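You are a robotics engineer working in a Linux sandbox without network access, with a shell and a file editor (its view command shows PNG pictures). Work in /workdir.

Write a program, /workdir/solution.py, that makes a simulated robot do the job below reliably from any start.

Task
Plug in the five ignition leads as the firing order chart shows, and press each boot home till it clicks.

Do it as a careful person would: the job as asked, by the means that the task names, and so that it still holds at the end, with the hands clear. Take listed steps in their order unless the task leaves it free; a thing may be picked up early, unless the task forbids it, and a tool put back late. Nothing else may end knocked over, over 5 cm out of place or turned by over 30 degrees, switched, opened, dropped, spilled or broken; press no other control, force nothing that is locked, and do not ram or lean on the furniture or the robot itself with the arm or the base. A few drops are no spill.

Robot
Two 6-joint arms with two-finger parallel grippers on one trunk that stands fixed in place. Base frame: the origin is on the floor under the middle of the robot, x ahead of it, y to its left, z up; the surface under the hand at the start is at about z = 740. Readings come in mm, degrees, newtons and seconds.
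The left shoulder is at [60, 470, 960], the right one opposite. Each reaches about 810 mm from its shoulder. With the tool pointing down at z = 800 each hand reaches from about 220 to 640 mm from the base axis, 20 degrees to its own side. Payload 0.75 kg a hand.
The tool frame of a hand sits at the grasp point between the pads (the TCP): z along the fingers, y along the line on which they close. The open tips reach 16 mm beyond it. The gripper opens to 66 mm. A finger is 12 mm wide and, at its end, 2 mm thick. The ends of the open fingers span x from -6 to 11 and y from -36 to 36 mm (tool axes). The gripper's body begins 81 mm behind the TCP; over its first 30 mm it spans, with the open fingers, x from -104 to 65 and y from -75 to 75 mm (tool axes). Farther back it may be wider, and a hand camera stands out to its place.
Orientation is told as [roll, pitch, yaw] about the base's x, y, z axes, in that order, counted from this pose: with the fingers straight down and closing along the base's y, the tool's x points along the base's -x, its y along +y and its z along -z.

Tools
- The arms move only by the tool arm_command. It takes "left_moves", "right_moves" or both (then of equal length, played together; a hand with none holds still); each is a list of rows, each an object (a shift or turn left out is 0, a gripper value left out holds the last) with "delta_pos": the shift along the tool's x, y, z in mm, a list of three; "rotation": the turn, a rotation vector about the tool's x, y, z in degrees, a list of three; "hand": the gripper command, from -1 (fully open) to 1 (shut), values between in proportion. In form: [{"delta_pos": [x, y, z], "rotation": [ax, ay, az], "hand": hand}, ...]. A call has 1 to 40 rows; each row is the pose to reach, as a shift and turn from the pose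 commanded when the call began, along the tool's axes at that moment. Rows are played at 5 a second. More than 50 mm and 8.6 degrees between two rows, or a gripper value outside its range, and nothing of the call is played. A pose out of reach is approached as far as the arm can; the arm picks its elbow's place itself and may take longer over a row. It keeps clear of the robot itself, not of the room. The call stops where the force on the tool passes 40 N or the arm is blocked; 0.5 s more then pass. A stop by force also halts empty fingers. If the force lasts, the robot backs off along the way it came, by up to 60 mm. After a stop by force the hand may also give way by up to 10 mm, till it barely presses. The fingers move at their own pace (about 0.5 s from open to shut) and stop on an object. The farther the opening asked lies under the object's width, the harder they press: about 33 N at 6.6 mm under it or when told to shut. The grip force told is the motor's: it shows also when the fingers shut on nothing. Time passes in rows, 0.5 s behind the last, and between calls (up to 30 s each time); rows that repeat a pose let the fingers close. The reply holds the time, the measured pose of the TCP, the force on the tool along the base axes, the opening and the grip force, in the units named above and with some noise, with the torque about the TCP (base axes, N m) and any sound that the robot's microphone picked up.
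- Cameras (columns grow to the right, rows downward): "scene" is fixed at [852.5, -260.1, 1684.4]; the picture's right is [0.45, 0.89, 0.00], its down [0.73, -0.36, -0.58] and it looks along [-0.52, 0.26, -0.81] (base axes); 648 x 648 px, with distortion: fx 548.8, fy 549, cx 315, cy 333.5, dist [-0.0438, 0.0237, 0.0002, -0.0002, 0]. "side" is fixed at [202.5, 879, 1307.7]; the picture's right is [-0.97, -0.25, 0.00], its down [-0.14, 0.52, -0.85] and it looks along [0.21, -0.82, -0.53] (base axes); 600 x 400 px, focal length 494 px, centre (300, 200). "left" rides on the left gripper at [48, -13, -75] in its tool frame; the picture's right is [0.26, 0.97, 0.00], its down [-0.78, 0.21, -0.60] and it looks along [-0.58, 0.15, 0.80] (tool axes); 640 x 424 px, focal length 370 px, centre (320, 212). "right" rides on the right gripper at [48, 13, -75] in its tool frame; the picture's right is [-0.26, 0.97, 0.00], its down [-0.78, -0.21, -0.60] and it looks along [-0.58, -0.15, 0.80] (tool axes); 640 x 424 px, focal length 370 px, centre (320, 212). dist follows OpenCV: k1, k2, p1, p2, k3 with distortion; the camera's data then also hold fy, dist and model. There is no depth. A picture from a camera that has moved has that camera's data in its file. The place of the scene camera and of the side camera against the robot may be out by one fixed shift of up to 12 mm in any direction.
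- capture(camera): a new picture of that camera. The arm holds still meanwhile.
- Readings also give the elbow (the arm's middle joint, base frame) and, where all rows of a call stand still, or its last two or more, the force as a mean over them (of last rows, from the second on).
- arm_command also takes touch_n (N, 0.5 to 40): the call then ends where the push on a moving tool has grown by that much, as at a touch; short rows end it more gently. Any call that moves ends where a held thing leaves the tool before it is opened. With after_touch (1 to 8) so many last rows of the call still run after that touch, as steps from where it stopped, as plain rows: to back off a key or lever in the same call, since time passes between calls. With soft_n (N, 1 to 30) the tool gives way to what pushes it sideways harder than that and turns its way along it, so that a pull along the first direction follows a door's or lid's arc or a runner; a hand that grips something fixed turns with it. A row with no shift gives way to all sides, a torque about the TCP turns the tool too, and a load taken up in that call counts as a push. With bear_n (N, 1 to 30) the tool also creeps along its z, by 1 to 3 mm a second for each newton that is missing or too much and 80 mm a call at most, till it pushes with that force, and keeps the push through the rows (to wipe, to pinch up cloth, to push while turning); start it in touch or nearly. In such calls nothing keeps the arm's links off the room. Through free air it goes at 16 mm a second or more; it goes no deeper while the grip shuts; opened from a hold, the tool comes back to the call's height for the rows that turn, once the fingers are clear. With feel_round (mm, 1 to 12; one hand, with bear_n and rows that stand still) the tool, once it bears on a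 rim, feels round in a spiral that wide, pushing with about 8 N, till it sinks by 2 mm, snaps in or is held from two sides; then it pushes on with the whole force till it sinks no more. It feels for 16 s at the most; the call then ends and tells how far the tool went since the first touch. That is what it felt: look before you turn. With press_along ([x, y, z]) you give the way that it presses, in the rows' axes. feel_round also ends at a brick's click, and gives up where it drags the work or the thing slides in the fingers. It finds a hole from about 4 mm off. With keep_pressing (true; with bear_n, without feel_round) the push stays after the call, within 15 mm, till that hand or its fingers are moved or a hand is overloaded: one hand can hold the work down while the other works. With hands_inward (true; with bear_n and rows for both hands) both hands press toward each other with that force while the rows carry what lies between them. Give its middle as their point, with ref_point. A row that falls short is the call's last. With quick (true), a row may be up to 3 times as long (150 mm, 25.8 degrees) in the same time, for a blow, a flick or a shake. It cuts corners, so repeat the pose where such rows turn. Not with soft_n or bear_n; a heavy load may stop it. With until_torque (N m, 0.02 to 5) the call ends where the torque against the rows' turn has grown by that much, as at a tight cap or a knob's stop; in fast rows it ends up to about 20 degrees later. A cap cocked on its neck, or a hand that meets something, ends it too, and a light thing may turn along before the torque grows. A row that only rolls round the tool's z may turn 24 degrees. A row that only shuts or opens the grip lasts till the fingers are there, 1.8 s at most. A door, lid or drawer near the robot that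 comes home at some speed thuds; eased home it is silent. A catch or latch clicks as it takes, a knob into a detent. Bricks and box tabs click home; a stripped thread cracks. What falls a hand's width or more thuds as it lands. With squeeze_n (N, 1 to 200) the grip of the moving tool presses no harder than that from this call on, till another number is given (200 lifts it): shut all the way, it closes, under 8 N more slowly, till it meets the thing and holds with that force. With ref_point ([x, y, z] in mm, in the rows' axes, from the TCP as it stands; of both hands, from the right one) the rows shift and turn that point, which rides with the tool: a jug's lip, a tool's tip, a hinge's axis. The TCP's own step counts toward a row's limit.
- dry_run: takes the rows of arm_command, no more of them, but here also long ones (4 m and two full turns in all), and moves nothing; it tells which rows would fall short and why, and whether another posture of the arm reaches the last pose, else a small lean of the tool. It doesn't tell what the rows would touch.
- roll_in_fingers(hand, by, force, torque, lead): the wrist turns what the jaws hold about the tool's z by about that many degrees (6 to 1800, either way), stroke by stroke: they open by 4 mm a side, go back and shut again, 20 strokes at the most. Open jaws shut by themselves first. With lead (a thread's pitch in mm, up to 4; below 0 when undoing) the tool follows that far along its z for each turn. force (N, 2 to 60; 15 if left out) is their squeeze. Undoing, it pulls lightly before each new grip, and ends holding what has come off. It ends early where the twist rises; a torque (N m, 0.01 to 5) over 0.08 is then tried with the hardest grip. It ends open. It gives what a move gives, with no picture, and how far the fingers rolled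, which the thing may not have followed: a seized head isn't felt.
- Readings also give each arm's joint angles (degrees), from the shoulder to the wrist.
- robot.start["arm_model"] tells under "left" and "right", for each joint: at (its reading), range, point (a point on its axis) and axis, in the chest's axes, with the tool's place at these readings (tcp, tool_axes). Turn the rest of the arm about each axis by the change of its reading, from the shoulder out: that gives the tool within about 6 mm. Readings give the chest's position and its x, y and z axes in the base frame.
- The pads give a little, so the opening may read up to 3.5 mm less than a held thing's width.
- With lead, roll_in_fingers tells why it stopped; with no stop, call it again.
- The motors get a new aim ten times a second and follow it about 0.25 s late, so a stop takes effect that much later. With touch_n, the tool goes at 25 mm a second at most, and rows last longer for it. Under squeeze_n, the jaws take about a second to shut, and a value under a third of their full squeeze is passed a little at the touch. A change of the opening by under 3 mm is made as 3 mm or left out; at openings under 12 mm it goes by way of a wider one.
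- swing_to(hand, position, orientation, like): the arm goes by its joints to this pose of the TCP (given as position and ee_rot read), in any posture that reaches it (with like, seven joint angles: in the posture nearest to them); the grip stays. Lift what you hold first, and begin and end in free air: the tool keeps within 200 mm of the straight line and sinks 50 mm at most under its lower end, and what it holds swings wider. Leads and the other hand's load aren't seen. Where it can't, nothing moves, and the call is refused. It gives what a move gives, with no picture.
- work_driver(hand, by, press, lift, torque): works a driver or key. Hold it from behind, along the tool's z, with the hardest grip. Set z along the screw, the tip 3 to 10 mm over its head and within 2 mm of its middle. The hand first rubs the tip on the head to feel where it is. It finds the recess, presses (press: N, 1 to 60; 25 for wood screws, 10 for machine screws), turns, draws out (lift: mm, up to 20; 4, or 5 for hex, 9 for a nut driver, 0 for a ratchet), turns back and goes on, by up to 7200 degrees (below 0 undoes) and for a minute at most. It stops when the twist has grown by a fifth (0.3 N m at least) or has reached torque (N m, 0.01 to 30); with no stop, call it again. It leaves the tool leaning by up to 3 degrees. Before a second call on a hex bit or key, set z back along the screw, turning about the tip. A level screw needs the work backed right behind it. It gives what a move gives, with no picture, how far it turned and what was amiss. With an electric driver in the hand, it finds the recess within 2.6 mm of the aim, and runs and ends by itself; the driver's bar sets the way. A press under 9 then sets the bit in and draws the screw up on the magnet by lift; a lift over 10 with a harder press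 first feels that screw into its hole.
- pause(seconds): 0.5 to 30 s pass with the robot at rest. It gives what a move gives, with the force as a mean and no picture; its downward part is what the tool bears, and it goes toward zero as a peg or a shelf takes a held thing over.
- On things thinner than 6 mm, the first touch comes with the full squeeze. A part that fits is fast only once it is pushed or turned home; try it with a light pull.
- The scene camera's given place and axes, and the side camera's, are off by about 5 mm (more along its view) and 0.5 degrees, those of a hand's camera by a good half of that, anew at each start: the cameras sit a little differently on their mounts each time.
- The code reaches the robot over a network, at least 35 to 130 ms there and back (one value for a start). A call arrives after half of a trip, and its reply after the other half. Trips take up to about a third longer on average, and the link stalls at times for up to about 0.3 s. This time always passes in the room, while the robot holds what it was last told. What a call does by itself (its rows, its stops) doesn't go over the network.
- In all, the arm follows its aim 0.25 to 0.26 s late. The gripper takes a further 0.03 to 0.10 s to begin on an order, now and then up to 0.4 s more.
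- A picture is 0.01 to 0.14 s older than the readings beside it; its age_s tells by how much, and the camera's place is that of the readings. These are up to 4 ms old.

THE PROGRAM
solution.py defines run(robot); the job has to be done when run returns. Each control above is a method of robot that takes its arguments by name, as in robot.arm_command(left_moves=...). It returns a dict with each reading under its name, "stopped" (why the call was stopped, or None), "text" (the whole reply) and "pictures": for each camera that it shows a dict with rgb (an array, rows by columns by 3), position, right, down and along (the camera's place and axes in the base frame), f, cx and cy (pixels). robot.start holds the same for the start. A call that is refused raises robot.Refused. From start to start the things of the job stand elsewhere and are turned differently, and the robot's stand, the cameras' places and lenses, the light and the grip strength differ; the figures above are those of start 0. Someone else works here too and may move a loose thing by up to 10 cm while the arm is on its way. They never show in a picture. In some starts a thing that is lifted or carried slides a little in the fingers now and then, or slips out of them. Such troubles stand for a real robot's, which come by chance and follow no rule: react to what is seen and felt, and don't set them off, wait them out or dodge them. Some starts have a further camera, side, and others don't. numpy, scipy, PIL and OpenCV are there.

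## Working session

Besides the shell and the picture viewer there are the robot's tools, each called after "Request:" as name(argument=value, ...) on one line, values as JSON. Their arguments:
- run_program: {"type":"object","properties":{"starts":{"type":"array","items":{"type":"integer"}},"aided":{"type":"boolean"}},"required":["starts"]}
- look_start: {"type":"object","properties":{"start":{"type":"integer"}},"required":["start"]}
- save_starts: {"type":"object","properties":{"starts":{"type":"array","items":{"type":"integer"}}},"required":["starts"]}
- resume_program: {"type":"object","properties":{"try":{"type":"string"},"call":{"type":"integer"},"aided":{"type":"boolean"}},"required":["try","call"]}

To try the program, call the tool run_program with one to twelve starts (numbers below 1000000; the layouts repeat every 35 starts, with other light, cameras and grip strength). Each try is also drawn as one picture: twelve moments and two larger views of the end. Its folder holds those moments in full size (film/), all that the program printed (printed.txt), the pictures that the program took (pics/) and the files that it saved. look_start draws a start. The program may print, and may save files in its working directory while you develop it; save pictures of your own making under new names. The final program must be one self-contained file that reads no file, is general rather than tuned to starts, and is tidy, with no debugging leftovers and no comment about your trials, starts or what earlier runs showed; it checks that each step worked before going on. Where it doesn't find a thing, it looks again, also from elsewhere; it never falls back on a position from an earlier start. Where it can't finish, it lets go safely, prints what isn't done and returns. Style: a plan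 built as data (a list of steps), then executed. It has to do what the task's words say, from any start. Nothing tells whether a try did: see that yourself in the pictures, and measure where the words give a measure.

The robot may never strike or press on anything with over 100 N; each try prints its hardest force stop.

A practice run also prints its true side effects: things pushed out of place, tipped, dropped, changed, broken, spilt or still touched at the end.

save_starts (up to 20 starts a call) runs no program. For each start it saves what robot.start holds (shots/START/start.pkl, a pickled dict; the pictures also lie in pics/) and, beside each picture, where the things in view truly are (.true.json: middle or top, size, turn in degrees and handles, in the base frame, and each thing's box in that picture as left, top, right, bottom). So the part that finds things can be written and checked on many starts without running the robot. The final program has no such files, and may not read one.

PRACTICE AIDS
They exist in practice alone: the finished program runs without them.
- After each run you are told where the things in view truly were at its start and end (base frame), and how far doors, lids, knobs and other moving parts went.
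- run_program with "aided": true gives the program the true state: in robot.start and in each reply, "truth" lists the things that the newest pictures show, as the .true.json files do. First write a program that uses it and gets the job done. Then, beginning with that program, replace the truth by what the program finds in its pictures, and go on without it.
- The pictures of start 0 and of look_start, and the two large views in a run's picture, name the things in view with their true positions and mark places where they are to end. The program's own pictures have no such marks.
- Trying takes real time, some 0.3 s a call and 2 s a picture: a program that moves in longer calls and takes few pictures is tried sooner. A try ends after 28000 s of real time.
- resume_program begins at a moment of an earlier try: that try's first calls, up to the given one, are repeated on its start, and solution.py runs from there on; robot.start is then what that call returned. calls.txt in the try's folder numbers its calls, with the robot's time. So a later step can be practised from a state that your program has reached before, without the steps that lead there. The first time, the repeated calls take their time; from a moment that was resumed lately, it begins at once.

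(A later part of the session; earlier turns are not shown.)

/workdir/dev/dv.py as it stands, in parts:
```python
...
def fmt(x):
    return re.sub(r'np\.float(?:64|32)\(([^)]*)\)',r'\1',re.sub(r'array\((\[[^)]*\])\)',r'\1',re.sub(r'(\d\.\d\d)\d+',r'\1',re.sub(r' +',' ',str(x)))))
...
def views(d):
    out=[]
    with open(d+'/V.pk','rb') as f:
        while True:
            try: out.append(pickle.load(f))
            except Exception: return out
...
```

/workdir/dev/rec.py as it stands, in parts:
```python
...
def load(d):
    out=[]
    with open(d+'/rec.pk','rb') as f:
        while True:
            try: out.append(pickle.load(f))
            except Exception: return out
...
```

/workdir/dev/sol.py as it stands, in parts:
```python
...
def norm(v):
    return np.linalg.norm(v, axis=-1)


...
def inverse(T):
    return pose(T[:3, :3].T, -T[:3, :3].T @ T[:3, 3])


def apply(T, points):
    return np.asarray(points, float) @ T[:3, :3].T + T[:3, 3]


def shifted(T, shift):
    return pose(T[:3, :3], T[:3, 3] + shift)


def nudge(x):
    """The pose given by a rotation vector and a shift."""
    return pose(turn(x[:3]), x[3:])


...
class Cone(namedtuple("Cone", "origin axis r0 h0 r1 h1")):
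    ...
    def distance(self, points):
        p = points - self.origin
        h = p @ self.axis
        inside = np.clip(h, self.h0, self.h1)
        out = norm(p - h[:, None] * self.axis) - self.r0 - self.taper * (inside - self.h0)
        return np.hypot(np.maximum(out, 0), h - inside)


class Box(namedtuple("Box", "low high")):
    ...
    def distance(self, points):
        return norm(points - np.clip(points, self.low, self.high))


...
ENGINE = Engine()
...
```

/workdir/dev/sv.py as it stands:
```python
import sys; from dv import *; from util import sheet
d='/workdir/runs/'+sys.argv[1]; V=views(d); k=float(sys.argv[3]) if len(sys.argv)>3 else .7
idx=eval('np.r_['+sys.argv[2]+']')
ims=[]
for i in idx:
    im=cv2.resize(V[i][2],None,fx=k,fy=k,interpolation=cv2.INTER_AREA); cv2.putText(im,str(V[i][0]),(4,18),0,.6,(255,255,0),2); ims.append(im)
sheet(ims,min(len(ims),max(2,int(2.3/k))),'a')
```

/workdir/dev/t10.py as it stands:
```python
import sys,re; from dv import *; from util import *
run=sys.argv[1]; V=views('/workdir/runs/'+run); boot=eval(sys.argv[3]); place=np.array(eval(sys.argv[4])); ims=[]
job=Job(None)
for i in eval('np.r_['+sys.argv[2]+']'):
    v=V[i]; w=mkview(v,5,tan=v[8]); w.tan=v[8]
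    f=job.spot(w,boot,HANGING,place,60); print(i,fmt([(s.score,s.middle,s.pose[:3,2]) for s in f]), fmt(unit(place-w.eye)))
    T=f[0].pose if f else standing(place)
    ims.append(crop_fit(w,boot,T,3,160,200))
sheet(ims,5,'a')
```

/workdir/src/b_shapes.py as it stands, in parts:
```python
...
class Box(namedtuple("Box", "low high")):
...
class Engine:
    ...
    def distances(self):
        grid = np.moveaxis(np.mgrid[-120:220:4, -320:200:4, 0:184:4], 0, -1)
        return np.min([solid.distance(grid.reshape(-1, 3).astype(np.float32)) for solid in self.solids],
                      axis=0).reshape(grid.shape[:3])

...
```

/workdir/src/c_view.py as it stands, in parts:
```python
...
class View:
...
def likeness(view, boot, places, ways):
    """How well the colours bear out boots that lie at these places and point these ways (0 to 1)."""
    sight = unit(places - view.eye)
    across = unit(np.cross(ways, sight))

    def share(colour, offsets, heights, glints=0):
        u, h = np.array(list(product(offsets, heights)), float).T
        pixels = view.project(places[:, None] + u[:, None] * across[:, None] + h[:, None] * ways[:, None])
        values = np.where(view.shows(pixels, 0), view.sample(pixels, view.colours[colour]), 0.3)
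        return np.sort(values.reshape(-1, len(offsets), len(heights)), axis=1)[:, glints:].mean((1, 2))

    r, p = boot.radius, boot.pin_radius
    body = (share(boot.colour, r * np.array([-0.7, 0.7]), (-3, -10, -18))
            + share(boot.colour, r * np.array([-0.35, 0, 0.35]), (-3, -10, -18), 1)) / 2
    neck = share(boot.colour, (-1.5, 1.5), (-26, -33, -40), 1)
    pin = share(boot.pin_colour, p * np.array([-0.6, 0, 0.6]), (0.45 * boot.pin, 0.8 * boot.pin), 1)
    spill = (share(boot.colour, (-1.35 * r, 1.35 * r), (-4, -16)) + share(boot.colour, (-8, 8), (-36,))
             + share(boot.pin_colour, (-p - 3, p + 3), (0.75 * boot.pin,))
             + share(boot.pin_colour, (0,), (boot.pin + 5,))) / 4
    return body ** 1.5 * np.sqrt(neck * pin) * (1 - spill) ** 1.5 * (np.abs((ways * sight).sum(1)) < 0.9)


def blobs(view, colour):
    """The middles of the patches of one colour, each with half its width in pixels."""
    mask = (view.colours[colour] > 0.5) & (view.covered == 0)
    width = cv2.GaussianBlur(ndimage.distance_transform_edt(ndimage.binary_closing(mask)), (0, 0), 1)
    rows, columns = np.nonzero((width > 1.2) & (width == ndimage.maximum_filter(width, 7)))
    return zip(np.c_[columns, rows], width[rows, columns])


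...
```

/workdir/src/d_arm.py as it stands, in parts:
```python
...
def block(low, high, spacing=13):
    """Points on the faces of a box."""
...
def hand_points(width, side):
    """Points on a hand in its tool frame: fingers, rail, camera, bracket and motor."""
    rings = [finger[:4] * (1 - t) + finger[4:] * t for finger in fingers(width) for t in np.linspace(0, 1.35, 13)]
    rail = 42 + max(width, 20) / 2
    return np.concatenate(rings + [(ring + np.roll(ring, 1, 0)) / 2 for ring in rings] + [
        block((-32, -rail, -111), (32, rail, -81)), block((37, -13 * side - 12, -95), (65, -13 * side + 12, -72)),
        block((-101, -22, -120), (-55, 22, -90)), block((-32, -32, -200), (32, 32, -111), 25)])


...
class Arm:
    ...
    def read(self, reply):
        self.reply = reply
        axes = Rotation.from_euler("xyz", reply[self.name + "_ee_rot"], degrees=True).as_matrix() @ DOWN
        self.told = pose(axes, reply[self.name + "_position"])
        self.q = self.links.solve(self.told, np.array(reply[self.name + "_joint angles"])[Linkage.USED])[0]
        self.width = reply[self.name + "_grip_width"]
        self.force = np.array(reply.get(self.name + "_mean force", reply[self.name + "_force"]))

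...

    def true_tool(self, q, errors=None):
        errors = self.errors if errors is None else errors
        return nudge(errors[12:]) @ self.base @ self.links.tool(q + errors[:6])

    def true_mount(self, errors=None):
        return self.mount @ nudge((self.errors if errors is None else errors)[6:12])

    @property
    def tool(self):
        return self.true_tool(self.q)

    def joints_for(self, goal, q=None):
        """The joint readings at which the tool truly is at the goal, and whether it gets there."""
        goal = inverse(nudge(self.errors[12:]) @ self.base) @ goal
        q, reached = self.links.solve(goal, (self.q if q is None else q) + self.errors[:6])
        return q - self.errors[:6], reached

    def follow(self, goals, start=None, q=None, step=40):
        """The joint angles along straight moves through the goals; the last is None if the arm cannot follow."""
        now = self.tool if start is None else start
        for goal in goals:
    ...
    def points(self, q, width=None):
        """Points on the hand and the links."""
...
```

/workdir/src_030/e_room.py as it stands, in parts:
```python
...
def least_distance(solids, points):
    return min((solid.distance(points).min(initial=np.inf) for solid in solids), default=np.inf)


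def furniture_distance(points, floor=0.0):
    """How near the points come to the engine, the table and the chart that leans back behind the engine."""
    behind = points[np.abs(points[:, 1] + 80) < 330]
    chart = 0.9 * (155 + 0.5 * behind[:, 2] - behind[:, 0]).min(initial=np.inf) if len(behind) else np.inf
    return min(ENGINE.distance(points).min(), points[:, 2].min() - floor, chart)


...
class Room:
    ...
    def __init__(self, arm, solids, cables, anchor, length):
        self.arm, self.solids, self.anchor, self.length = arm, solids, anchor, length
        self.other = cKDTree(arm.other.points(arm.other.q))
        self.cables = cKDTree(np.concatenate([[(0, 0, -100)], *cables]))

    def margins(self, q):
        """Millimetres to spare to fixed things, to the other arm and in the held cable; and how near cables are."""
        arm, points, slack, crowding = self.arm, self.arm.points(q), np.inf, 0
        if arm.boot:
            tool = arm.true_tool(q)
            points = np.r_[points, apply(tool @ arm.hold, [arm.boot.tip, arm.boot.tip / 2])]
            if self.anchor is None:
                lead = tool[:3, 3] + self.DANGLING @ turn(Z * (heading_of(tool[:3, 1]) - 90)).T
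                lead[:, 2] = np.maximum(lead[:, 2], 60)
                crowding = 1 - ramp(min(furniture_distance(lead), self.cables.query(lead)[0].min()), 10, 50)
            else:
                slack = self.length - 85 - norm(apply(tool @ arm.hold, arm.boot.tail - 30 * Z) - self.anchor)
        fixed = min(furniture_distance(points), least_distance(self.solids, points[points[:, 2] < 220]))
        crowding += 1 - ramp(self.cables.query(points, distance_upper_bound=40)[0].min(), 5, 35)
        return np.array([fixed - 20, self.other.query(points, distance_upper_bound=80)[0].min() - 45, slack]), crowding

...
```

View /workdir/v/a.png

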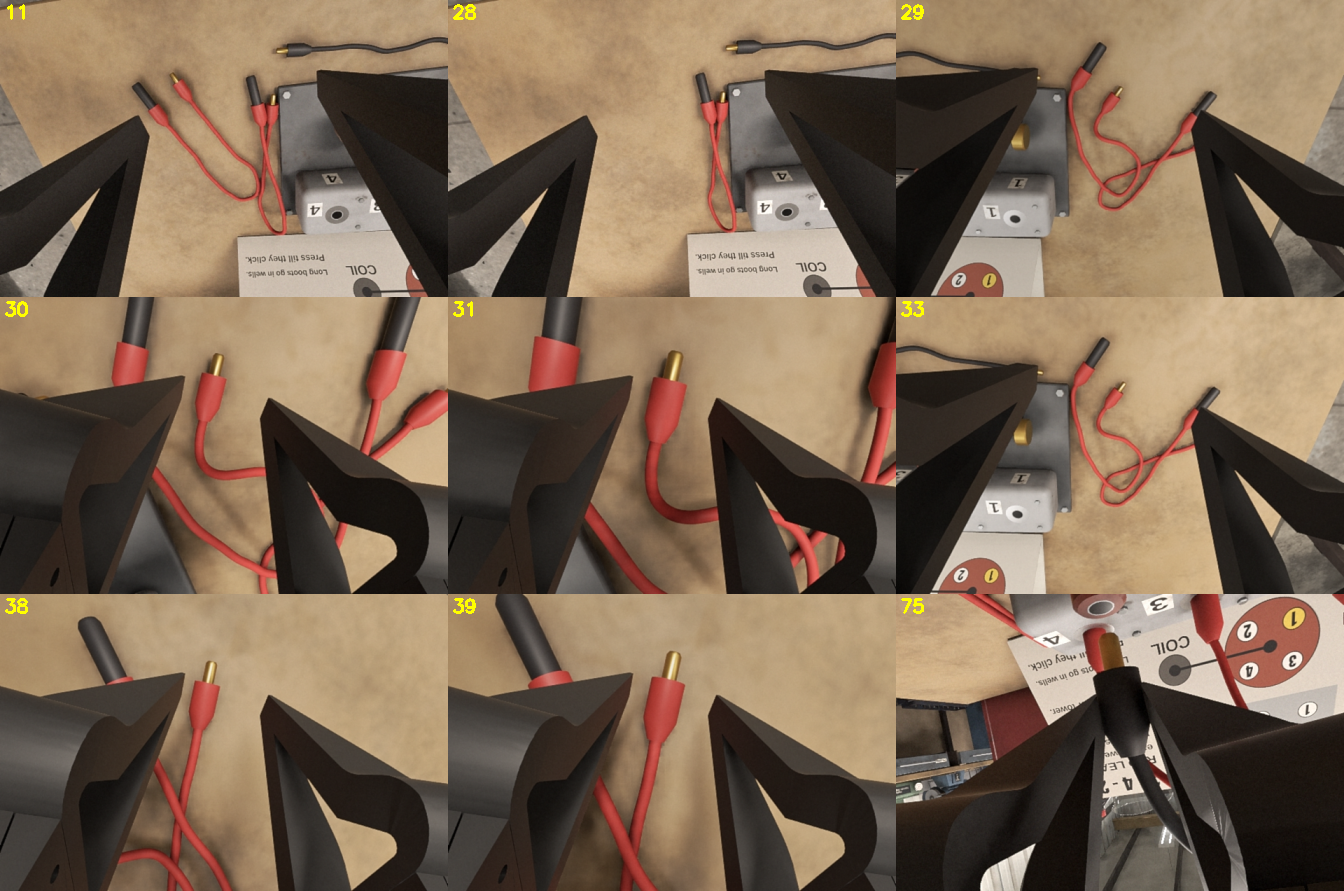

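```bash
cd /workdir/dev; python3 - <<'E'
import rec; from dv import *
R=rec.load('/workdir/runs/031_start50')
for n in range(164,177):
    nm,k,r=R[n]; print(n,nm,len(k.get('left_moves',[])),r.get('left_position'),r.get('left_ee_rot'),r.get('left_force'),r.get('left_torque'),r.get('left_grip_width'),{a:b for a,b in r.items() if a.startswith('stop') and b})
j,=load('/workdir/runs/031_start50/st/s174.st'); a=j.arms[0]; print(fmt(a.tool),fmt(a.way_out))
V=views('/workdir/runs/031_start50'); T=V[31][4]; print(fmt(T))
E
cd ..; grep -v 'push \|cal ' runs/031_start51/log.txt | cut -c1-210 | sed -n '38,70p';  grep -v 'push \|cal ' runs/031_start63/log.txt | cut -c1-210 | sed -n '/red lead 1 fetch/,$p' | head -100
```

```text
164 arm_command 12 [405.8, 204.6, 830.2] [3.4, 22.8, -31.9] [-8.5, 5.9, -1.4] [-0.02, -0.16, 0.01] 33.5 {}
165 capture 0 None None None None None {}
166 dry_run 2 None None None None None {}
167 arm_command 5 [404.2, 206.1, 786.4] [3.1, 24.5, -33.1] [-1.6, 2.2, 0.5] [0.03, 0.15, -0.07] 33.5 {}
168 arm_command 4 [403.7, 205.1, 781.8] [3.2, 24.6, -32.7] [3.2, -3.3, -1.0] [0.05, 0.1, 0.05] 33.5 {}
169 arm_command 4 [405.1, 204.4, 784.3] [3.0, 24.2, -33.1] [1.1, -1.7, -0.2] [-0.1, -0.07, 0.01] 33.5 {}
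170 arm_command 4 [403.1, 205.1, 782.6] [3.1, 24.8, -33.2] [2.6, -2.7, -2.0] [-0.07, 0.0, 0.02] 33.5 {}
171 capture 0 None None None None None {}
172 dry_run 2 None None None None None {}
173 arm_command 4 [403.9, 204.2, 766.3] [3.0, 24.5, -33.2] [-8.0, 6.3, 12.7] [-1.76, -2.38, 0.0] 33.5 {}
174 arm_command 4 [403.3, 204.8, 767.4] [3.0, 24.9, -33.2] [-4.2, 2.3, 3.6] [-0.78, -0.98, -0.02] 33.5 {'stopped': 'stopped in row 3 (left hand): the force on the tool passed its limit at 40 N (the readings are from after the stop); the commanded pose is now the measured one', 'stops so far': '1, the hardest at 40 N', 'stopped in row 3 (left hand)': 'the force on the tool passed its limit at 40 N (the readings are from after the stop); the commanded pose is now the measured one'}
175 arm_command 5 [405.2, 203.4, 828.4] [3.2, 24.0, -32.9] [8.0, -7.0, -1.4] [0.08, 0.05, 0.05] 33.5 {'stops so far': '1, the hardest at 40 N'}
176 arm_command 15 [329.3, 435.9, 1029.4] [2.6, -0.9, 0.0] [1.9, -1.5, 0.7] [-0.06, 0.1, 0.08] 33.5 {'stops so far': '1, the hardest at 40 N'}
[[ -0.76 0.54 -0.36 -45.31]
 [ 0.49 0.84 0.23 195.3 ]
 [ 0.43 -0. -0.9 30.47]
 [ 0. 0. 0. 1. ]] [[ -0.76 0.54 -0.36 -46.05]
 [ 0.49 0.84 0.23 196.19]
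 [ 0.43 -0. -0.9 93.56]
 [ 0. 0. 0. 1. ]]
[[ -0.76 0.54 -0.36 -45.35]
 [ 0.49 0.84 0.23 195.58]
 [ 0.43 0. -0.9 45.48]
 [ 0. 0. 0. 1. ]]
== red lead 4 fetch call 131 t=221 cpu=26
v24@133 survey right (-50, -330) []
v25@136 survey left (-50, 210) [(0.62, 0.98, [-97.96, 199.64, 10.2 ]), (0.99, 0.82, [-65.46, 367.86, 7.56])]
v26@141 refind [ 2.33 -0.73 0. -0.14 1.39 -0.04] [1.0]
v27@144 refind [-0.06 0.04 -0. 0.38 0.19 -0.45] [0.98]
grasp 54.99 4.01 34.0
width 14.5
== red lead 4 join call 150 t=244 cpu=26
v28@155 hang []
v29@157 hang []
v30@159 hang []
v31@161 hang [(0.6, [-90.55, 173.78, 18.16], [-0.54, 0.53, -0.66]), (0.28, [29.76, 29.75, 96.99], [ 0.03, 0.06, -1. ]), (0.26, [-159.15, 45.58, 99.56], [-0.01, 0.07, -1. ])]
hang offset [ 245.67 115.07 -328.23]
v32@165 hang []
v33@167 hang []
v34@169 hang []
v35@171 hang []
v36@173 hang []
red lead 4: the hanging boot is not to be made out
Traceback (most recent call last):
  File "/workdir/dev/dv.py", line 44, in full
    try: sol.run(robot)
         ~~~~~~~^^^^^^^
  File "/workdir/dev/sol.py", line 1641, in run
    topic = execute(job.plan([topic for topic in setbacks if setbacks[topic] >= PATIENCE]))
  File "/workdir/dev/sol.py", line 1625, in execute
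    note("==", step.topic, step.action.__name__)
    ~~~~^^^^^^^^^^^^^^^^^^^^^^^^^^^^^^^^^^^^^^^^
  File "/workdir/dev/dv.py", line 15, in note
    w+=(f'call {r.n} t={r.last["time"]:.0f} cpu={time.process_time():.0f}',)
                        ~~~~~~^^^^^^^^
KeyError: 'time'
saved crash call 173
== red lead 1 fetch call 396 t=616 cpu=39
v61@398 survey left (-50, 340) []
v62@400 survey right (-50, -460) [(0.99, 0.91, [ -8.18, -484.32, 9.38])]
v63@404 refind [ 0.06 -0.53 0. 0.7 -0.19 -0.51] [1.0]
v64@409 refind [-0.59 -0.08 -0. 0.07 0.19 0.01] [1.0]
grasp 59.99 0.54 34.0
width 14.8
== red lead 1 join call 418 t=641 cpu=39
v65@423 hang [(1.0, [-110.69, -305.58, 111.04], [-0.04, -0.15, -0.99])]
hang offset [ 111.48 -43.89 -313.29]
v66@425 hang [(0.96, [-112.01, -301.36, 113.02], [-0.03, -0.17, -0.99])]
v67@427 hang [(1.0, [-110.69, -300.27, 113.81], [-0.04, -0.17, -0.99])]
cross [-111.09 -302.53 112.63] [0.21, 0.20] [-0.04 -0.16 -0.99]
options [(0.51, -92), (0.38, -102), (0.21, -82), (0.15, -32), (0.09, -112)]
v68@429 refind [ 0.17 -1.43 159.85 0.15 1.09 -0.72] [0.69, 0.7]
v69@431 refind [ 0.16 -0.01 -0. -0.05 0.76 0.31] [0.81]
width 0.0
red lead 1: the left hand did not close on the boot alone
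== the hands clear_hands call 434 t=675 cpu=44
== red lead 1 join call 437 t=684 cpu=44
v70@441 hang [(1.0, [-110.84, -302.34, 113.55], [-0.03, -0.16, -0.99])]
hang offset [ 114.07 -41.78 -311.89]
v71@443 hang [(0.95, [-110.95, -301.43, 114.01], [-0.03, -0.16, -0.99])]
v72@445 hang [(1.0, [-109.84, -299.85, 114.71], [-0.03, -0.17, -0.99])]
cross [-110.24 -302.3 113.62] [0.08, 0.07] [-0.03 -0.17 -0.99]
options [(0.54, -90), (0.42, -100), (0.14, -110), (0.12, -30), (0.12, -80)]
v73@447 refind [ 0.58 -0.03 -0. 0.32 0.74 -0.06] [0.87]
v74@451 refind [ 0.15 -0.01 -0. 0.18 1.01 -0.11] [0.85]
width 0.0
red lead 1: the left hand did not close on the boot alone
== the hands clear_hands call 456 t=717 cpu=48
== red lead 1 join call 459 t=727 cpu=48
v75@463 hang [(0.99, [-111.5 , -302.78, 111.41], [-0.03, -0.16, -0.99])]
hang offset [ 114.01 -41.63 -314.03]
v76@465 hang [(0.93, [-111.81, -301.13, 112.17], [-0.03, -0.16, -0.99])]
v77@467 hang [(1.0, [-110.93, -299.82, 112.92], [-0.03, -0.16, -0.99])]
cross [-111.26 -301.82 111.95] [0.13, 0.12] [-0.03 -0.16 -0.99]
options [(0.53, -90), (0.42, -100), (0.14, -110), (0.11, -30), (0.11, -80)]
v78@469 refind [ 1.21 0.2 -0. 1.97 -2.09 0.46] [0.86]
v79@473 refind [ 0.22 -0.16 -0. -0.13 -0.33 0.14] [0.84]
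width 0.0
red lead 1: the left hand did not close on the boot alone
== the hands clear_hands call 477 t=758 cpu=52
== red lead 1 join call 480 t=768 cpu=52
v80@484 hang [(1.0, [-112.43, -302.42, 111.48], [-0.03, -0.16, -0.99])]
hang offset [ 113.68 -40.95 -314.16]
v81@486 hang [(0.91, [-112.79, -300.61, 112.02], [-0.03, -0.16, -0.99])]
v82@488 hang [(1.0, [-111.81, -299.81, 112.57], [-0.03, -0.16, -0.99])]
cross [-112.09 -301.49 111.73] [0.15, 0.15] [-0.03 -0.16 -0.99]
options [(0.51, -90), (0.43, -100), (0.19, -110), (0.11, -29), (0.08, -79)]
v83@490 refind [ 0.94 0.13 -0. 1.51 -1.3 1.23] [0.86]
v84@496 refind [ 0.37 0. -0. 0.31 -0.57 0.26] [0.9]
width 0.0
red lead 1: the left hand did not close on the boot alone
== the hands clear_hands call 501 t=802 cpu=56
== red lead 1 join call 504 t=812 cpu=56
v85@508 hang [(1.0, [-112.26, -304.79, 109.66], [-0.03, -0.15, -0.99])]
hang offset [ 113.01 -41.74 -316.36]
v86@510 hang [(0.92, [-113.11, -301.17, 111.46], [-0.03, -0.16, -0.99])]
v87@512 hang [(1.0, [-112.17, -299.98, 112.18], [-0.03, -0.16, -0.99])]
cross [-112.5 -301.91 111.23] [0.15, 0.14] [-0.03 -0.16 -0.99]
options [(0.51, -90), (0.43, -100), (0.18, -110), (0.11, -30), (0.09, -80)]
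v88@514 refind [ 0.89 -0.11 -0. 0.08 0.6 0.02] [0.8]
v89@518 refind [ 0.1 -0.01 -0. 0.01 0.72 -0.13] [0.84]
width 17.7
== red lead 1 approach call 521 t=841 cpu=60
v90@522 hold right [-3.37 -0.28 0. -0.1 0.14 0.67] 0.65 [58, 57, 59, 57, 57, 33] 14.8
ways tower 1 [(41.5, 0.27), (37.5, 0.23), (33.5, 0.07)] 63.37 [ 0.04 -4.42 -12.45]
v91@523 hold left [-7.94 1.5 0.06 0.63 0.8 4.24] 0.8 [69, 95, 48, 94, 53, 49] 17.7
ways well 1 [(-52.5, 1.0), (-48.5, 1.0), (-56.5, 1.0)] 56.95 [ -0.27 -3.64 -13.89]
halfway right
halfway left
halfway right
halfway left
halfway right
halfway left
halfway right
halfway left
red lead 1: the boots cannot be brought to their sockets
== the hands clear_hands call 526 t=852 cpu=65
== red lead 1 approach call 526 t=852 cpu=65
v92@527 hold right [ 0.13 -0.03 0. -0.04 -0.1 -0.03] 0.63 [57, 22, 37, 24, 53, 57] 14.8
ways tower 1 [(41.5, 0.27), (37.5, 0.23), (33.5, 0.07)] 63.24 [ 0.07 -4.34 -12.41]
v93@528 hold left [ 0.11 -0.09 -0. -0.03 -0.05 0.01] 0.78 [96, 95, 65, 87, 95, 76] 17.7
ways well 1 [(-52.5, 1.0), (-48.5, 1.0), (-56.5, 1.0)] 56.83 [ -0.26 -3.62 -13.89]
== red lead 1 plug call 530 t=862 cpu=66
v94@536 hold right [-0.03 0.45 -0. -0.07 -0.06 0.02] 0.62 [55, 56, 35, 28, 35, 22] 14.8
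engine [-0.13 -0.15 -0.01 0.29 -0.6 0.32] 48 0.26 [-0.34 -0.33 0.31]
  [552 arm_command] {'heard': 'snap'}
pressed tower 1 [0. 0. 0.] [ 0.8 0.39 -14.82] [ 0.87 -0.18 -14.82] snap
== red lead 1 plug call 556 t=901 cpu=67
v95@558 hold left [-0.48 -0.53 0. -0.16 -0. 0.09] 0.82 [101, 87, 88, 76, 62, 101] 17.7
engine [ 0.04 -0.09 0.03 -0.28 -0.08 0.3 ] 53 0.34 [0.06 0.5 0.05]
  [578 arm_command] {'heard': 'snap'}
pressed well 1 [0. 0. 0.] [ -0.29 -0.36 -40.47] [ 0.07 -0.46 -40.47] snap
All five leads are plugged in.
```

```bash
cd /workdir/dev; python3 - <<'E'
from dv import *
j,=load('/workdir/runs/031_start50/st/s174.st'); a=j.arms[0]; T=shifted(a.tool,-1.5*Z)
H=hand_points(34,1); P=apply(T,H); d=ENGINE.distance(P); far=norm(H)>45
for k in np.argsort(d+100*~far)[:5]: print(fmt(H[k]),fmt(P[k]),round(d[k],1))
P=a.points(a.q); d=ENGINE.distance(P); k=np.argsort(d[len(H):])[0]+len(H); print('links',fmt(P[k]),d[k])
# engine surface points near hand, in tool frame
G=np.mgrid[40:130:3,70:120:3,30:80:3].reshape(3,-1).T.astype(float); G=G[ENGINE.distance(G)<0.5]; L=apply(inverse(T),G)
for key in (L[:,0]-L[:,2]*0.3,L[:,0]-L[:,2],L[:,0]+L[:,1]-L[:,2],-L[:,2]): k=key.argmax(); print(fmt(G[k]),fmt(L[k]))
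E
ls ../runs/031_start50/film ../runs/031_start50/pics | head -30
```

```text
[-101. -11. -90.] [ 57.88 115.49 66.43] 11.4
[-101. -11. -100.] [ 61.51 113.14 75.44] 14.1
[-101. 0. -90.] [ 63.85 124.72 66.42] 14.8
[-101. -22. -100.] [ 55.54 103.9 75.45] 15.2
[-101. -22. -90.] [ 51.91 106.25 66.43] 16.0
links [ 24.28 139.23 159.81] 106.31717102206787
[ 73. 100. 72.] [-117.62 -15.8 -104.15]
[ 73. 100. 72.] [-117.62 -15.8 -104.15]
[127. 109. 72.] [-154.09 21.08 -121.67]
[127. 70. 72.] [-173.19 -11.67 -130.81]
../runs/031_start50/film:
00_0s.png
01_39s.png
02_65s.png
03_115s.png
04_150s.png
05_212s.png
06_264s.png
07_371s.png
08_460s.png
09_636s.png
10_747s.png
11_840s.png

../runs/031_start50/pics:
000_left.json
000_left.png
000_right.json
000_right.png
000_scene.json
000_scene.png
000_side.json
000_side.png
006_left.json
006_left.png
007_left.json
007_left.png
011_left.json
011_left.png
015_left.json
```

```bash
cd /workdir/dev; python3 sv.py 031_start63 66,68,69,73,74,79,84,89,91 .7; python3 - <<'E'
import rec; from dv import *
R=rec.load('/workdir/runs/031_start63')
for n in list(range(428,436))+list(range(514,522)):
    nm,k,r=R[n]; print(n,nm,len(k.get('left_moves',[])),r.get('left_position'),r.get('left_ee_rot'),r.get('left_force'),r.get('left_grip_width'),r.get('left_joint angles'),{a:b for a,b in r.items() if a.startswith('stop') and b})
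E
```

```text
428 arm_command 13 [329.5, -66.9, 846.1] [-2.7, -57.3, -92.0] [1.2, -0.9, -0.4] 49.4 [52.4, 40.3, 0.0, 90.6, 89.7, 34.8, -114.5] {}
429 capture 0 None None None None None {}
430 arm_command 5 [328.1, -106.5, 852.6] [-2.3, -57.4, -92.5] [-4.1, 5.4, 0.0] 49.4 [55.3, 44.3, 0.0, 80.8, 82.7, 33.1, -104.2] {}
431 capture 0 None None None None None {}
432 arm_command 4 [326.2, -136.9, 857.8] [-1.9, -57.6, -92.5] [-0.1, -1.4, 0.2] 49.4 [57.5, 47.8, 0.0, 72.8, 76.8, 31.6, -95.6] {}
433 arm_command 4 [329.1, -136.1, 856.1] [-2.1, -57.5, -92.2] [1.3, -0.7, 0.4] 49.4 [57.2, 48.2, 0.0, 72.4, 76.5, 31.9, -95.3] {}
434 arm_command 5 [329.3, -136.3, 856.4] [-2.0, -57.6, -92.3] [2.2, -1.8, -1.2] 0.0 [57.2, 48.2, 0.0, 72.4, 76.6, 31.8, -95.5] {}
435 arm_command 5 [329.1, -136.4, 856.3] [-2.1, -57.6, -92.2] [0.5, -0.9, -0.4] 28.1 [57.2, 48.2, 0.0, 72.4, 76.7, 31.9, -95.5] {}
514 capture 0 None None None None None {}
515 arm_command 5 [326.9, -109.9, 851.4] [-2.1, -57.5, -90.2] [4.9, -6.1, -1.5] 49.9 [56.3, 44.1, 0.0, 81.7, 85.5, 30.1, -105.2] {}
516 arm_command 4 [325.3, -106.9, 847.3] [-2.1, -57.0, -90.2] [3.1, -4.8, -2.7] 49.9 [56.3, 44.0, 0.0, 82.5, 85.6, 30.0, -105.6] {}
517 arm_command 4 [325.7, -107.4, 850.5] [-1.7, -57.4, -90.6] [0.1, -1.3, -1.4] 49.9 [56.3, 43.7, 0.0, 82.5, 86.0, 30.0, -106.0] {}
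518 capture 0 None None None None None {}
519 arm_command 4 [325.2, -137.1, 857.1] [-1.4, -57.3, -91.0] [-3.2, 4.2, 0.0] 49.9 [58.2, 47.1, 0.0, 74.0, 77.7, 29.2, -95.5] {}
520 arm_command 4 [326.2, -136.7, 855.3] [-1.9, -57.3, -90.1] [1.1, -1.3, -0.5] 49.9 [58.1, 47.3, 0.0, 74.2, 78.2, 28.9, -95.6] {}
521 arm_command 5 [326.6, -136.7, 855.4] [-1.5, -57.3, -90.4] [3.4, -3.3, -0.1] 17.7 [58.1, 47.3, 0.0, 74.2, 78.3, 28.8, -95.9] {}
```

View /workdir/v/a.png

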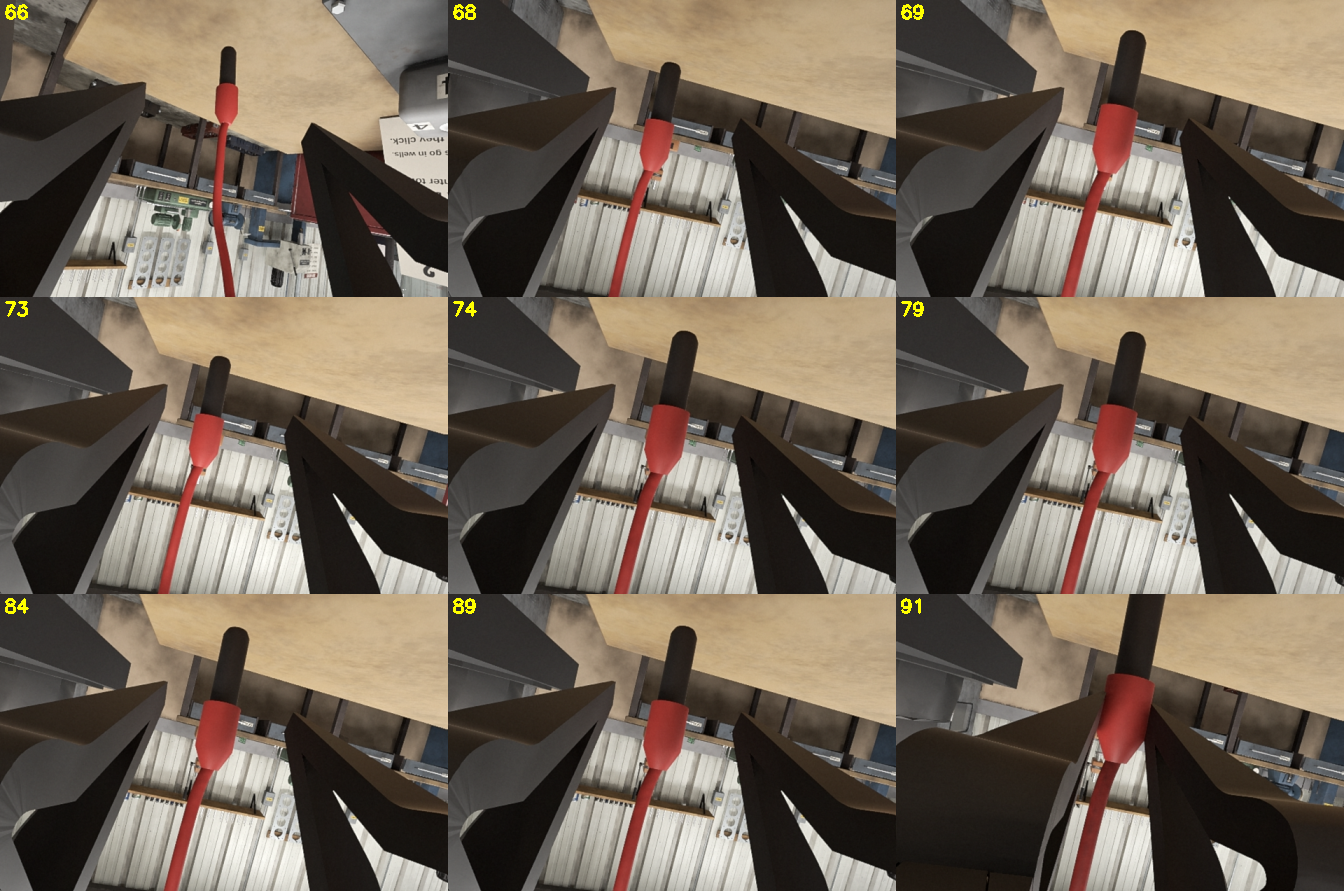

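```bash
cd /workdir/dev; python3 sv.py 031_start51 25,27,28,29,30,31,32,33,35 .7
```

```text
(no output)
```

View /workdir/v/a.png

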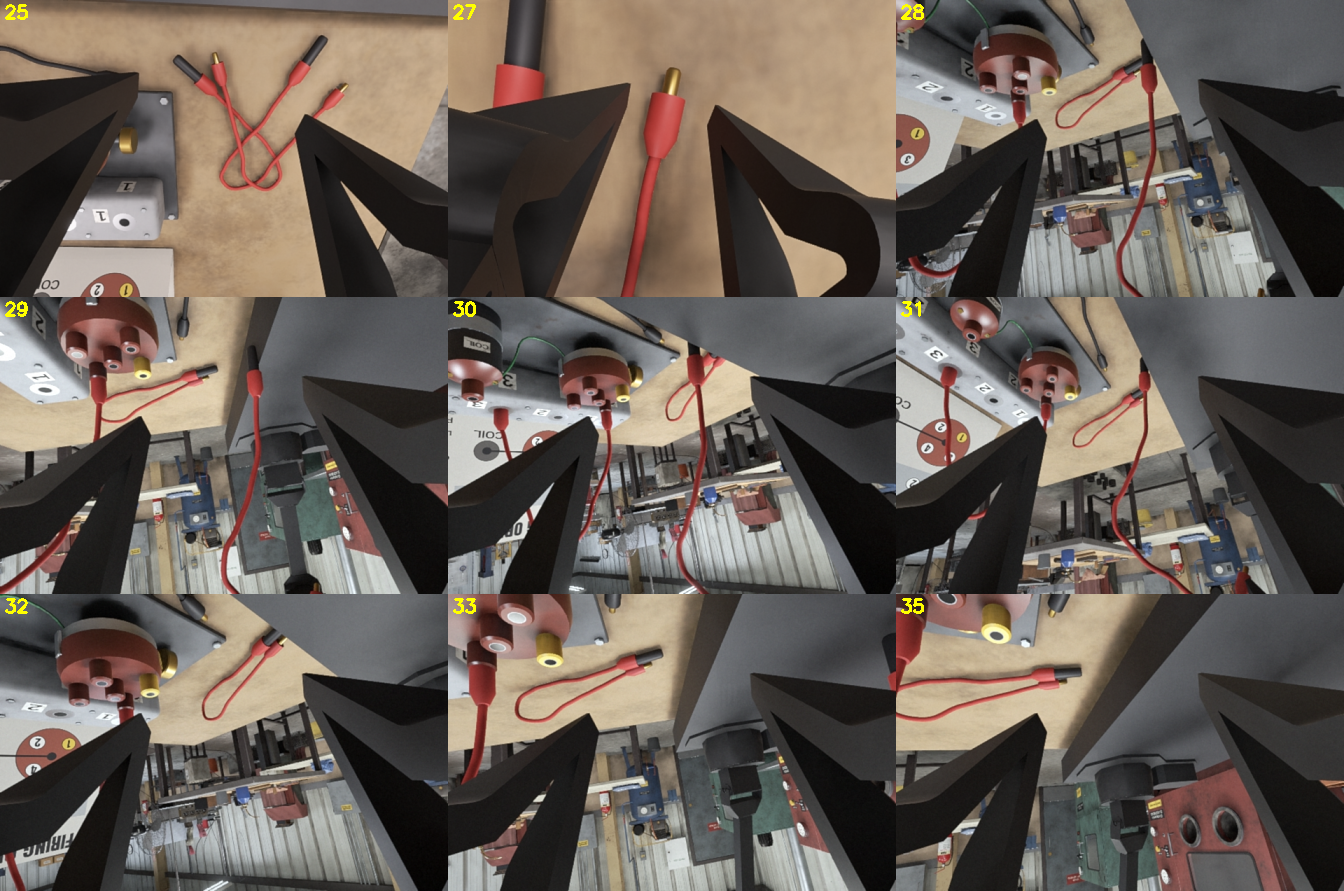

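View /workdir/runs/031_start51/film.png

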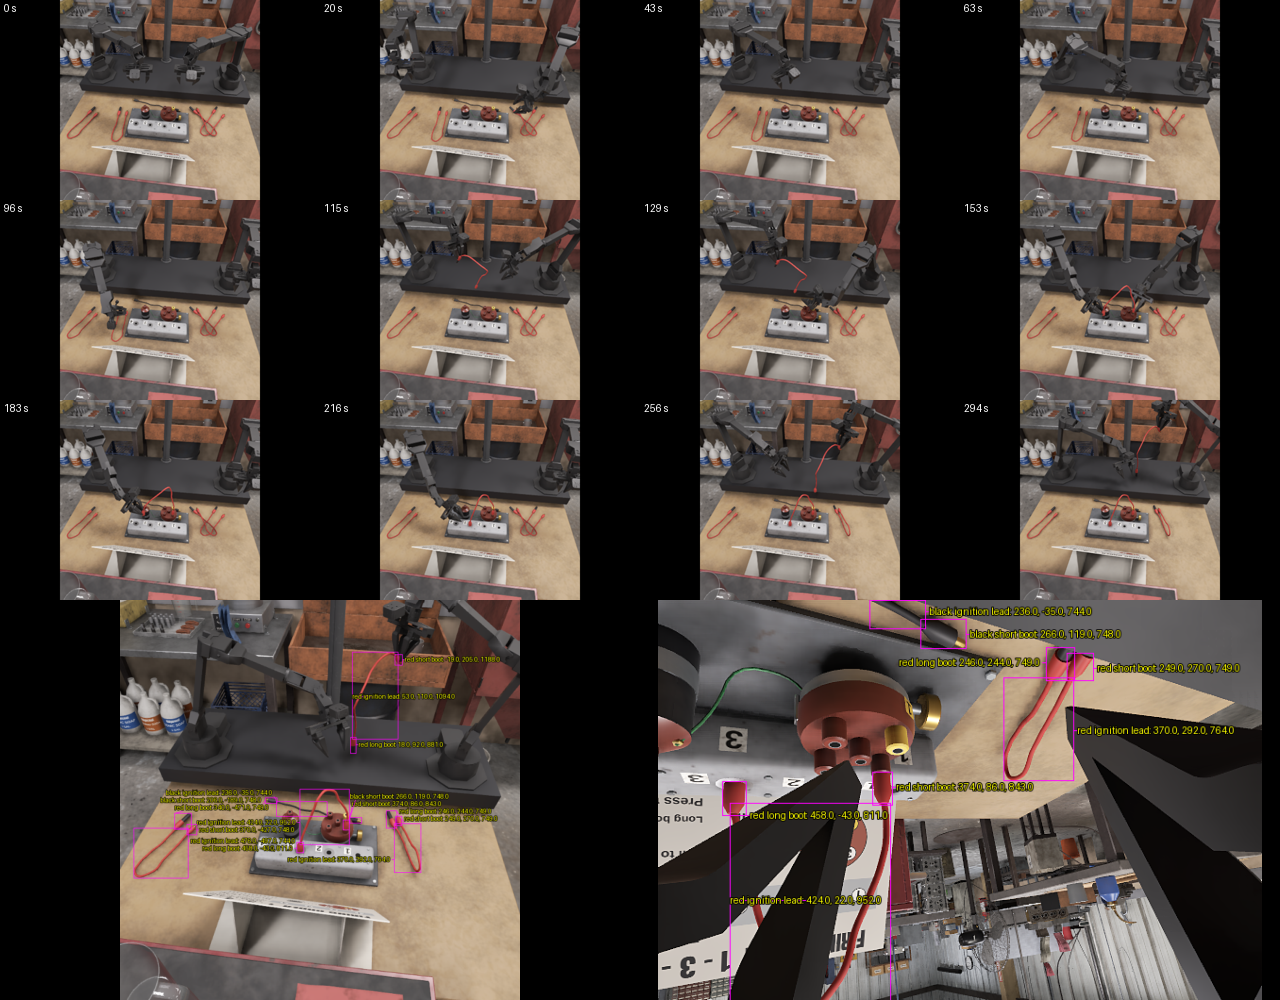

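```bash
cd /workdir; cat dev/t7.py; python3 - <<'E'
def edit(p,*pairs):
    s=open(p).read()
    for a,b in pairs:
        if isinstance(a,tuple): a=s[s.index(a[0]):s.index(a[1],s.index(a[0]))]
        assert s.count(a)==1,(p,a,s.count(a)); s=s.replace(a,b)
    open(p,'w').write(s)
edit('src/b_shapes.py',('''        return np.min([solid.distance(grid.reshape(-1, 3).astype(np.float32)) for solid in self.solids],
                      axis=0).reshape(grid.shape[:3])''','''        bulk = self.solids + [Box((67.5, -235, 0), (151.5, 115, 75))]
        return np.min([solid.distance(grid.reshape(-1, 3).astype(np.float32)) for solid in bulk],
                      axis=0).reshape(grid.shape[:3])'''))
edit('src/d_arm.py',("block((-101, -22, -120), (-55, 22, -90))","block((-104, -22, -120), (-55, 22, -84))"),
('''    def true_mount(self''','''    @property
    def slab(self):
        """The slab that carries the arms; it may overhang the table."""
        return Box(*apply(nudge(self.errors[12:]) @ self.base, [(-260, -600, 770), (180, 600, 830)]))

    def true_mount(self'''))
edit('src/c_view.py',(('    spill = (share(boot.colour, (-1.35','def blobs'),'''    spills = (share(boot.colour, (-1.35 * r, 1.35 * r), (-4, -16)) + share(boot.colour, (-8, 8), (-36,)),
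              share(boot.pin_colour, (-p - 3, p + 3), (0.75 * boot.pin,)) + share(boot.pin_colour, (0,), (boot.pin + 5,)))
    # Much of the background is dark, so black beside a boot tells little against it.
    spill = sum(s * (0.1 if colour == "black" else 0.25) for s, colour in zip(spills, (boot.colour, boot.pin_colour)))
    return body ** 1.5 * np.sqrt(neck * pin) * (1 - spill) ** 1.5 * (np.abs((ways * sight).sum(1)) < 0.9)


'''))
edit('src/e_room.py',("        fixed = min(furniture_distance(points), least_distance(self.solids, points[points[:, 2] < 220]))",
"        fixed = min(furniture_distance(points), least_distance(self.solids, points[points[:, 2] < 220]))"),
("self.arm, self.solids, self.anchor, self.length = arm, solids, anchor, length","self.arm, self.solids, self.anchor, self.length = arm, solids + [arm.slab], anchor, length"))
E
cp /dev/null dev/ed.py; cat > dev/ed.py <<'E'
def edit(p,*pairs):
    p='/workdir/src/'+p; s=open(p).read()
    for a,b in pairs:
        if isinstance(a,tuple): a=s[s.index(a[0]):s.index(a[1],s.index(a[0]))]
        assert s.count(a)==1,(p,a,s.count(a)); s=s.replace(a,b)
    open(p,'w').write(s)
E
sh dev/build.sh; cd dev; sed -i 's/place,60)/place,150)/' t10.py; python3 t10.py 031_start51 28:32 LONG '(-120,40,135)'; python3 t6.py | tail -6
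```

```text
from util import *
from sol import *
import time,sys
np.set_printoptions(suppress=True,precision=1,linewidth=220)
bases=pickle.load(open('bases.pk','rb'))
for i in map(int,sys.argv[1:]):
    st=start(i)
    class Rb: start=st
    arms=[Arm(Rb,h,bases[i]) for h in('left','right')]; t0=time.time(); done=[]; out=[]
    for lead,ends in arrange(arms,LEADS,[]):
        out.append(' '.join(f"{e.arm.name[0].upper()}:{e.socket[0]+e.socket[-1]}/{e.heading:.0f}/{e.angle}={Way(e,hold_for(e.angle,BITE)).rating(done):.2f}"+(str(np.round(Way(e,hold_for(e.angle,BITE)).parts)) if Way(e,hold_for(e.angle,BITE)).rating(done)<.6 else '') for e in ends)); done.append(lead)
    print(i,round(time.time()-t0),' | '.join(out),flush=True)
28 [(0.56, [-162.23, 28.59, 117.14], [-0.1 , 0.1 , -0.99])] [ 0.26 0.88 -0.4 ]
29 [(0.65, [-161.12, 28.69, 117.31], [-0.13, 0.04, -0.99])] [-0.12 0.91 -0.4 ]
30 [] [ 0.6 0.69 -0.4 ]
31 [(0.61, [-92.69, 166.38, 24.45], [-0.5 , 0.55, -0.67]), (0.40, [-159.33, 42.77, 102.21], [-0.18, -0.17, -0.97]), (0.28, [29.76, 29.75, 96.99], [ 0.03, 0.06, -1. ])] [ 0.24 0.75 -0.62]
3 1.8 rl0.81 rl0.34 rl0.66 rs0.58 bs0.95 rs0.36 bs0.98 bs0.75 rl0.95 rl0.96 rl0.75 rs0.97 rs0.93 rl0.36 rs0.95 rs0.94 bs0.28 missed {('red short boot', (375.0, 550.0, 748.0))}
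10 2.1 rl0.96 FALSE red long boot0.23 rs0.98 rl0.99 rl0.68 rs0.92 rs0.24 bs1.00 rl1.00 rs0.36 bs0.96 rl1.00 rl0.81 rs0.46 rs0.40 rl0.98 rl0.75 rs0.92 rs0.34 bs0.67 rs0.81 bs0.68 missed set()
12 2.3 rs0.24 rl0.89 rl0.29 rs0.23 bs0.32 rl0.37 rs0.48 bs0.64 rl0.98 rl0.64 rs0.82 bs0.89 rl0.32 rs0.95 bs0.71 rl0.78 bs0.97 missed set()
16 2.1 rl1.00 rl0.79 rs0.84 rs0.35 rl0.70 rl0.57 rs0.99 rs0.92 bs0.23 rl0.41 rs0.25 bs1.00 bs0.90 rl0.95 rs0.93 rl0.79 rl0.70 rs0.78 rs0.40 bs0.76 rl1.00 rs0.94 missed set()
19 2.4 rl1.00 rs0.85 rs0.54 rl0.66 rs0.84 bs0.41 bs0.95 rl0.86 rl0.75 rs0.79 rs0.66 bs0.72 rl1.00 rs0.44 bs0.82 rl0.29 rs0.92 rs0.65 bs1.00 missed {('red long boot', (358.0, 320.0, 754.0))}
15 2.3 rl0.91 rs0.28 rl0.99 rs0.78 bs0.73 rl0.49 rs0.23 FALSE red short boot0.22 bs0.71 rl0.90 rs0.58 rl0.44 rs0.34 bs0.64 rl0.27 bs0.97 bs0.75 missed set()
```

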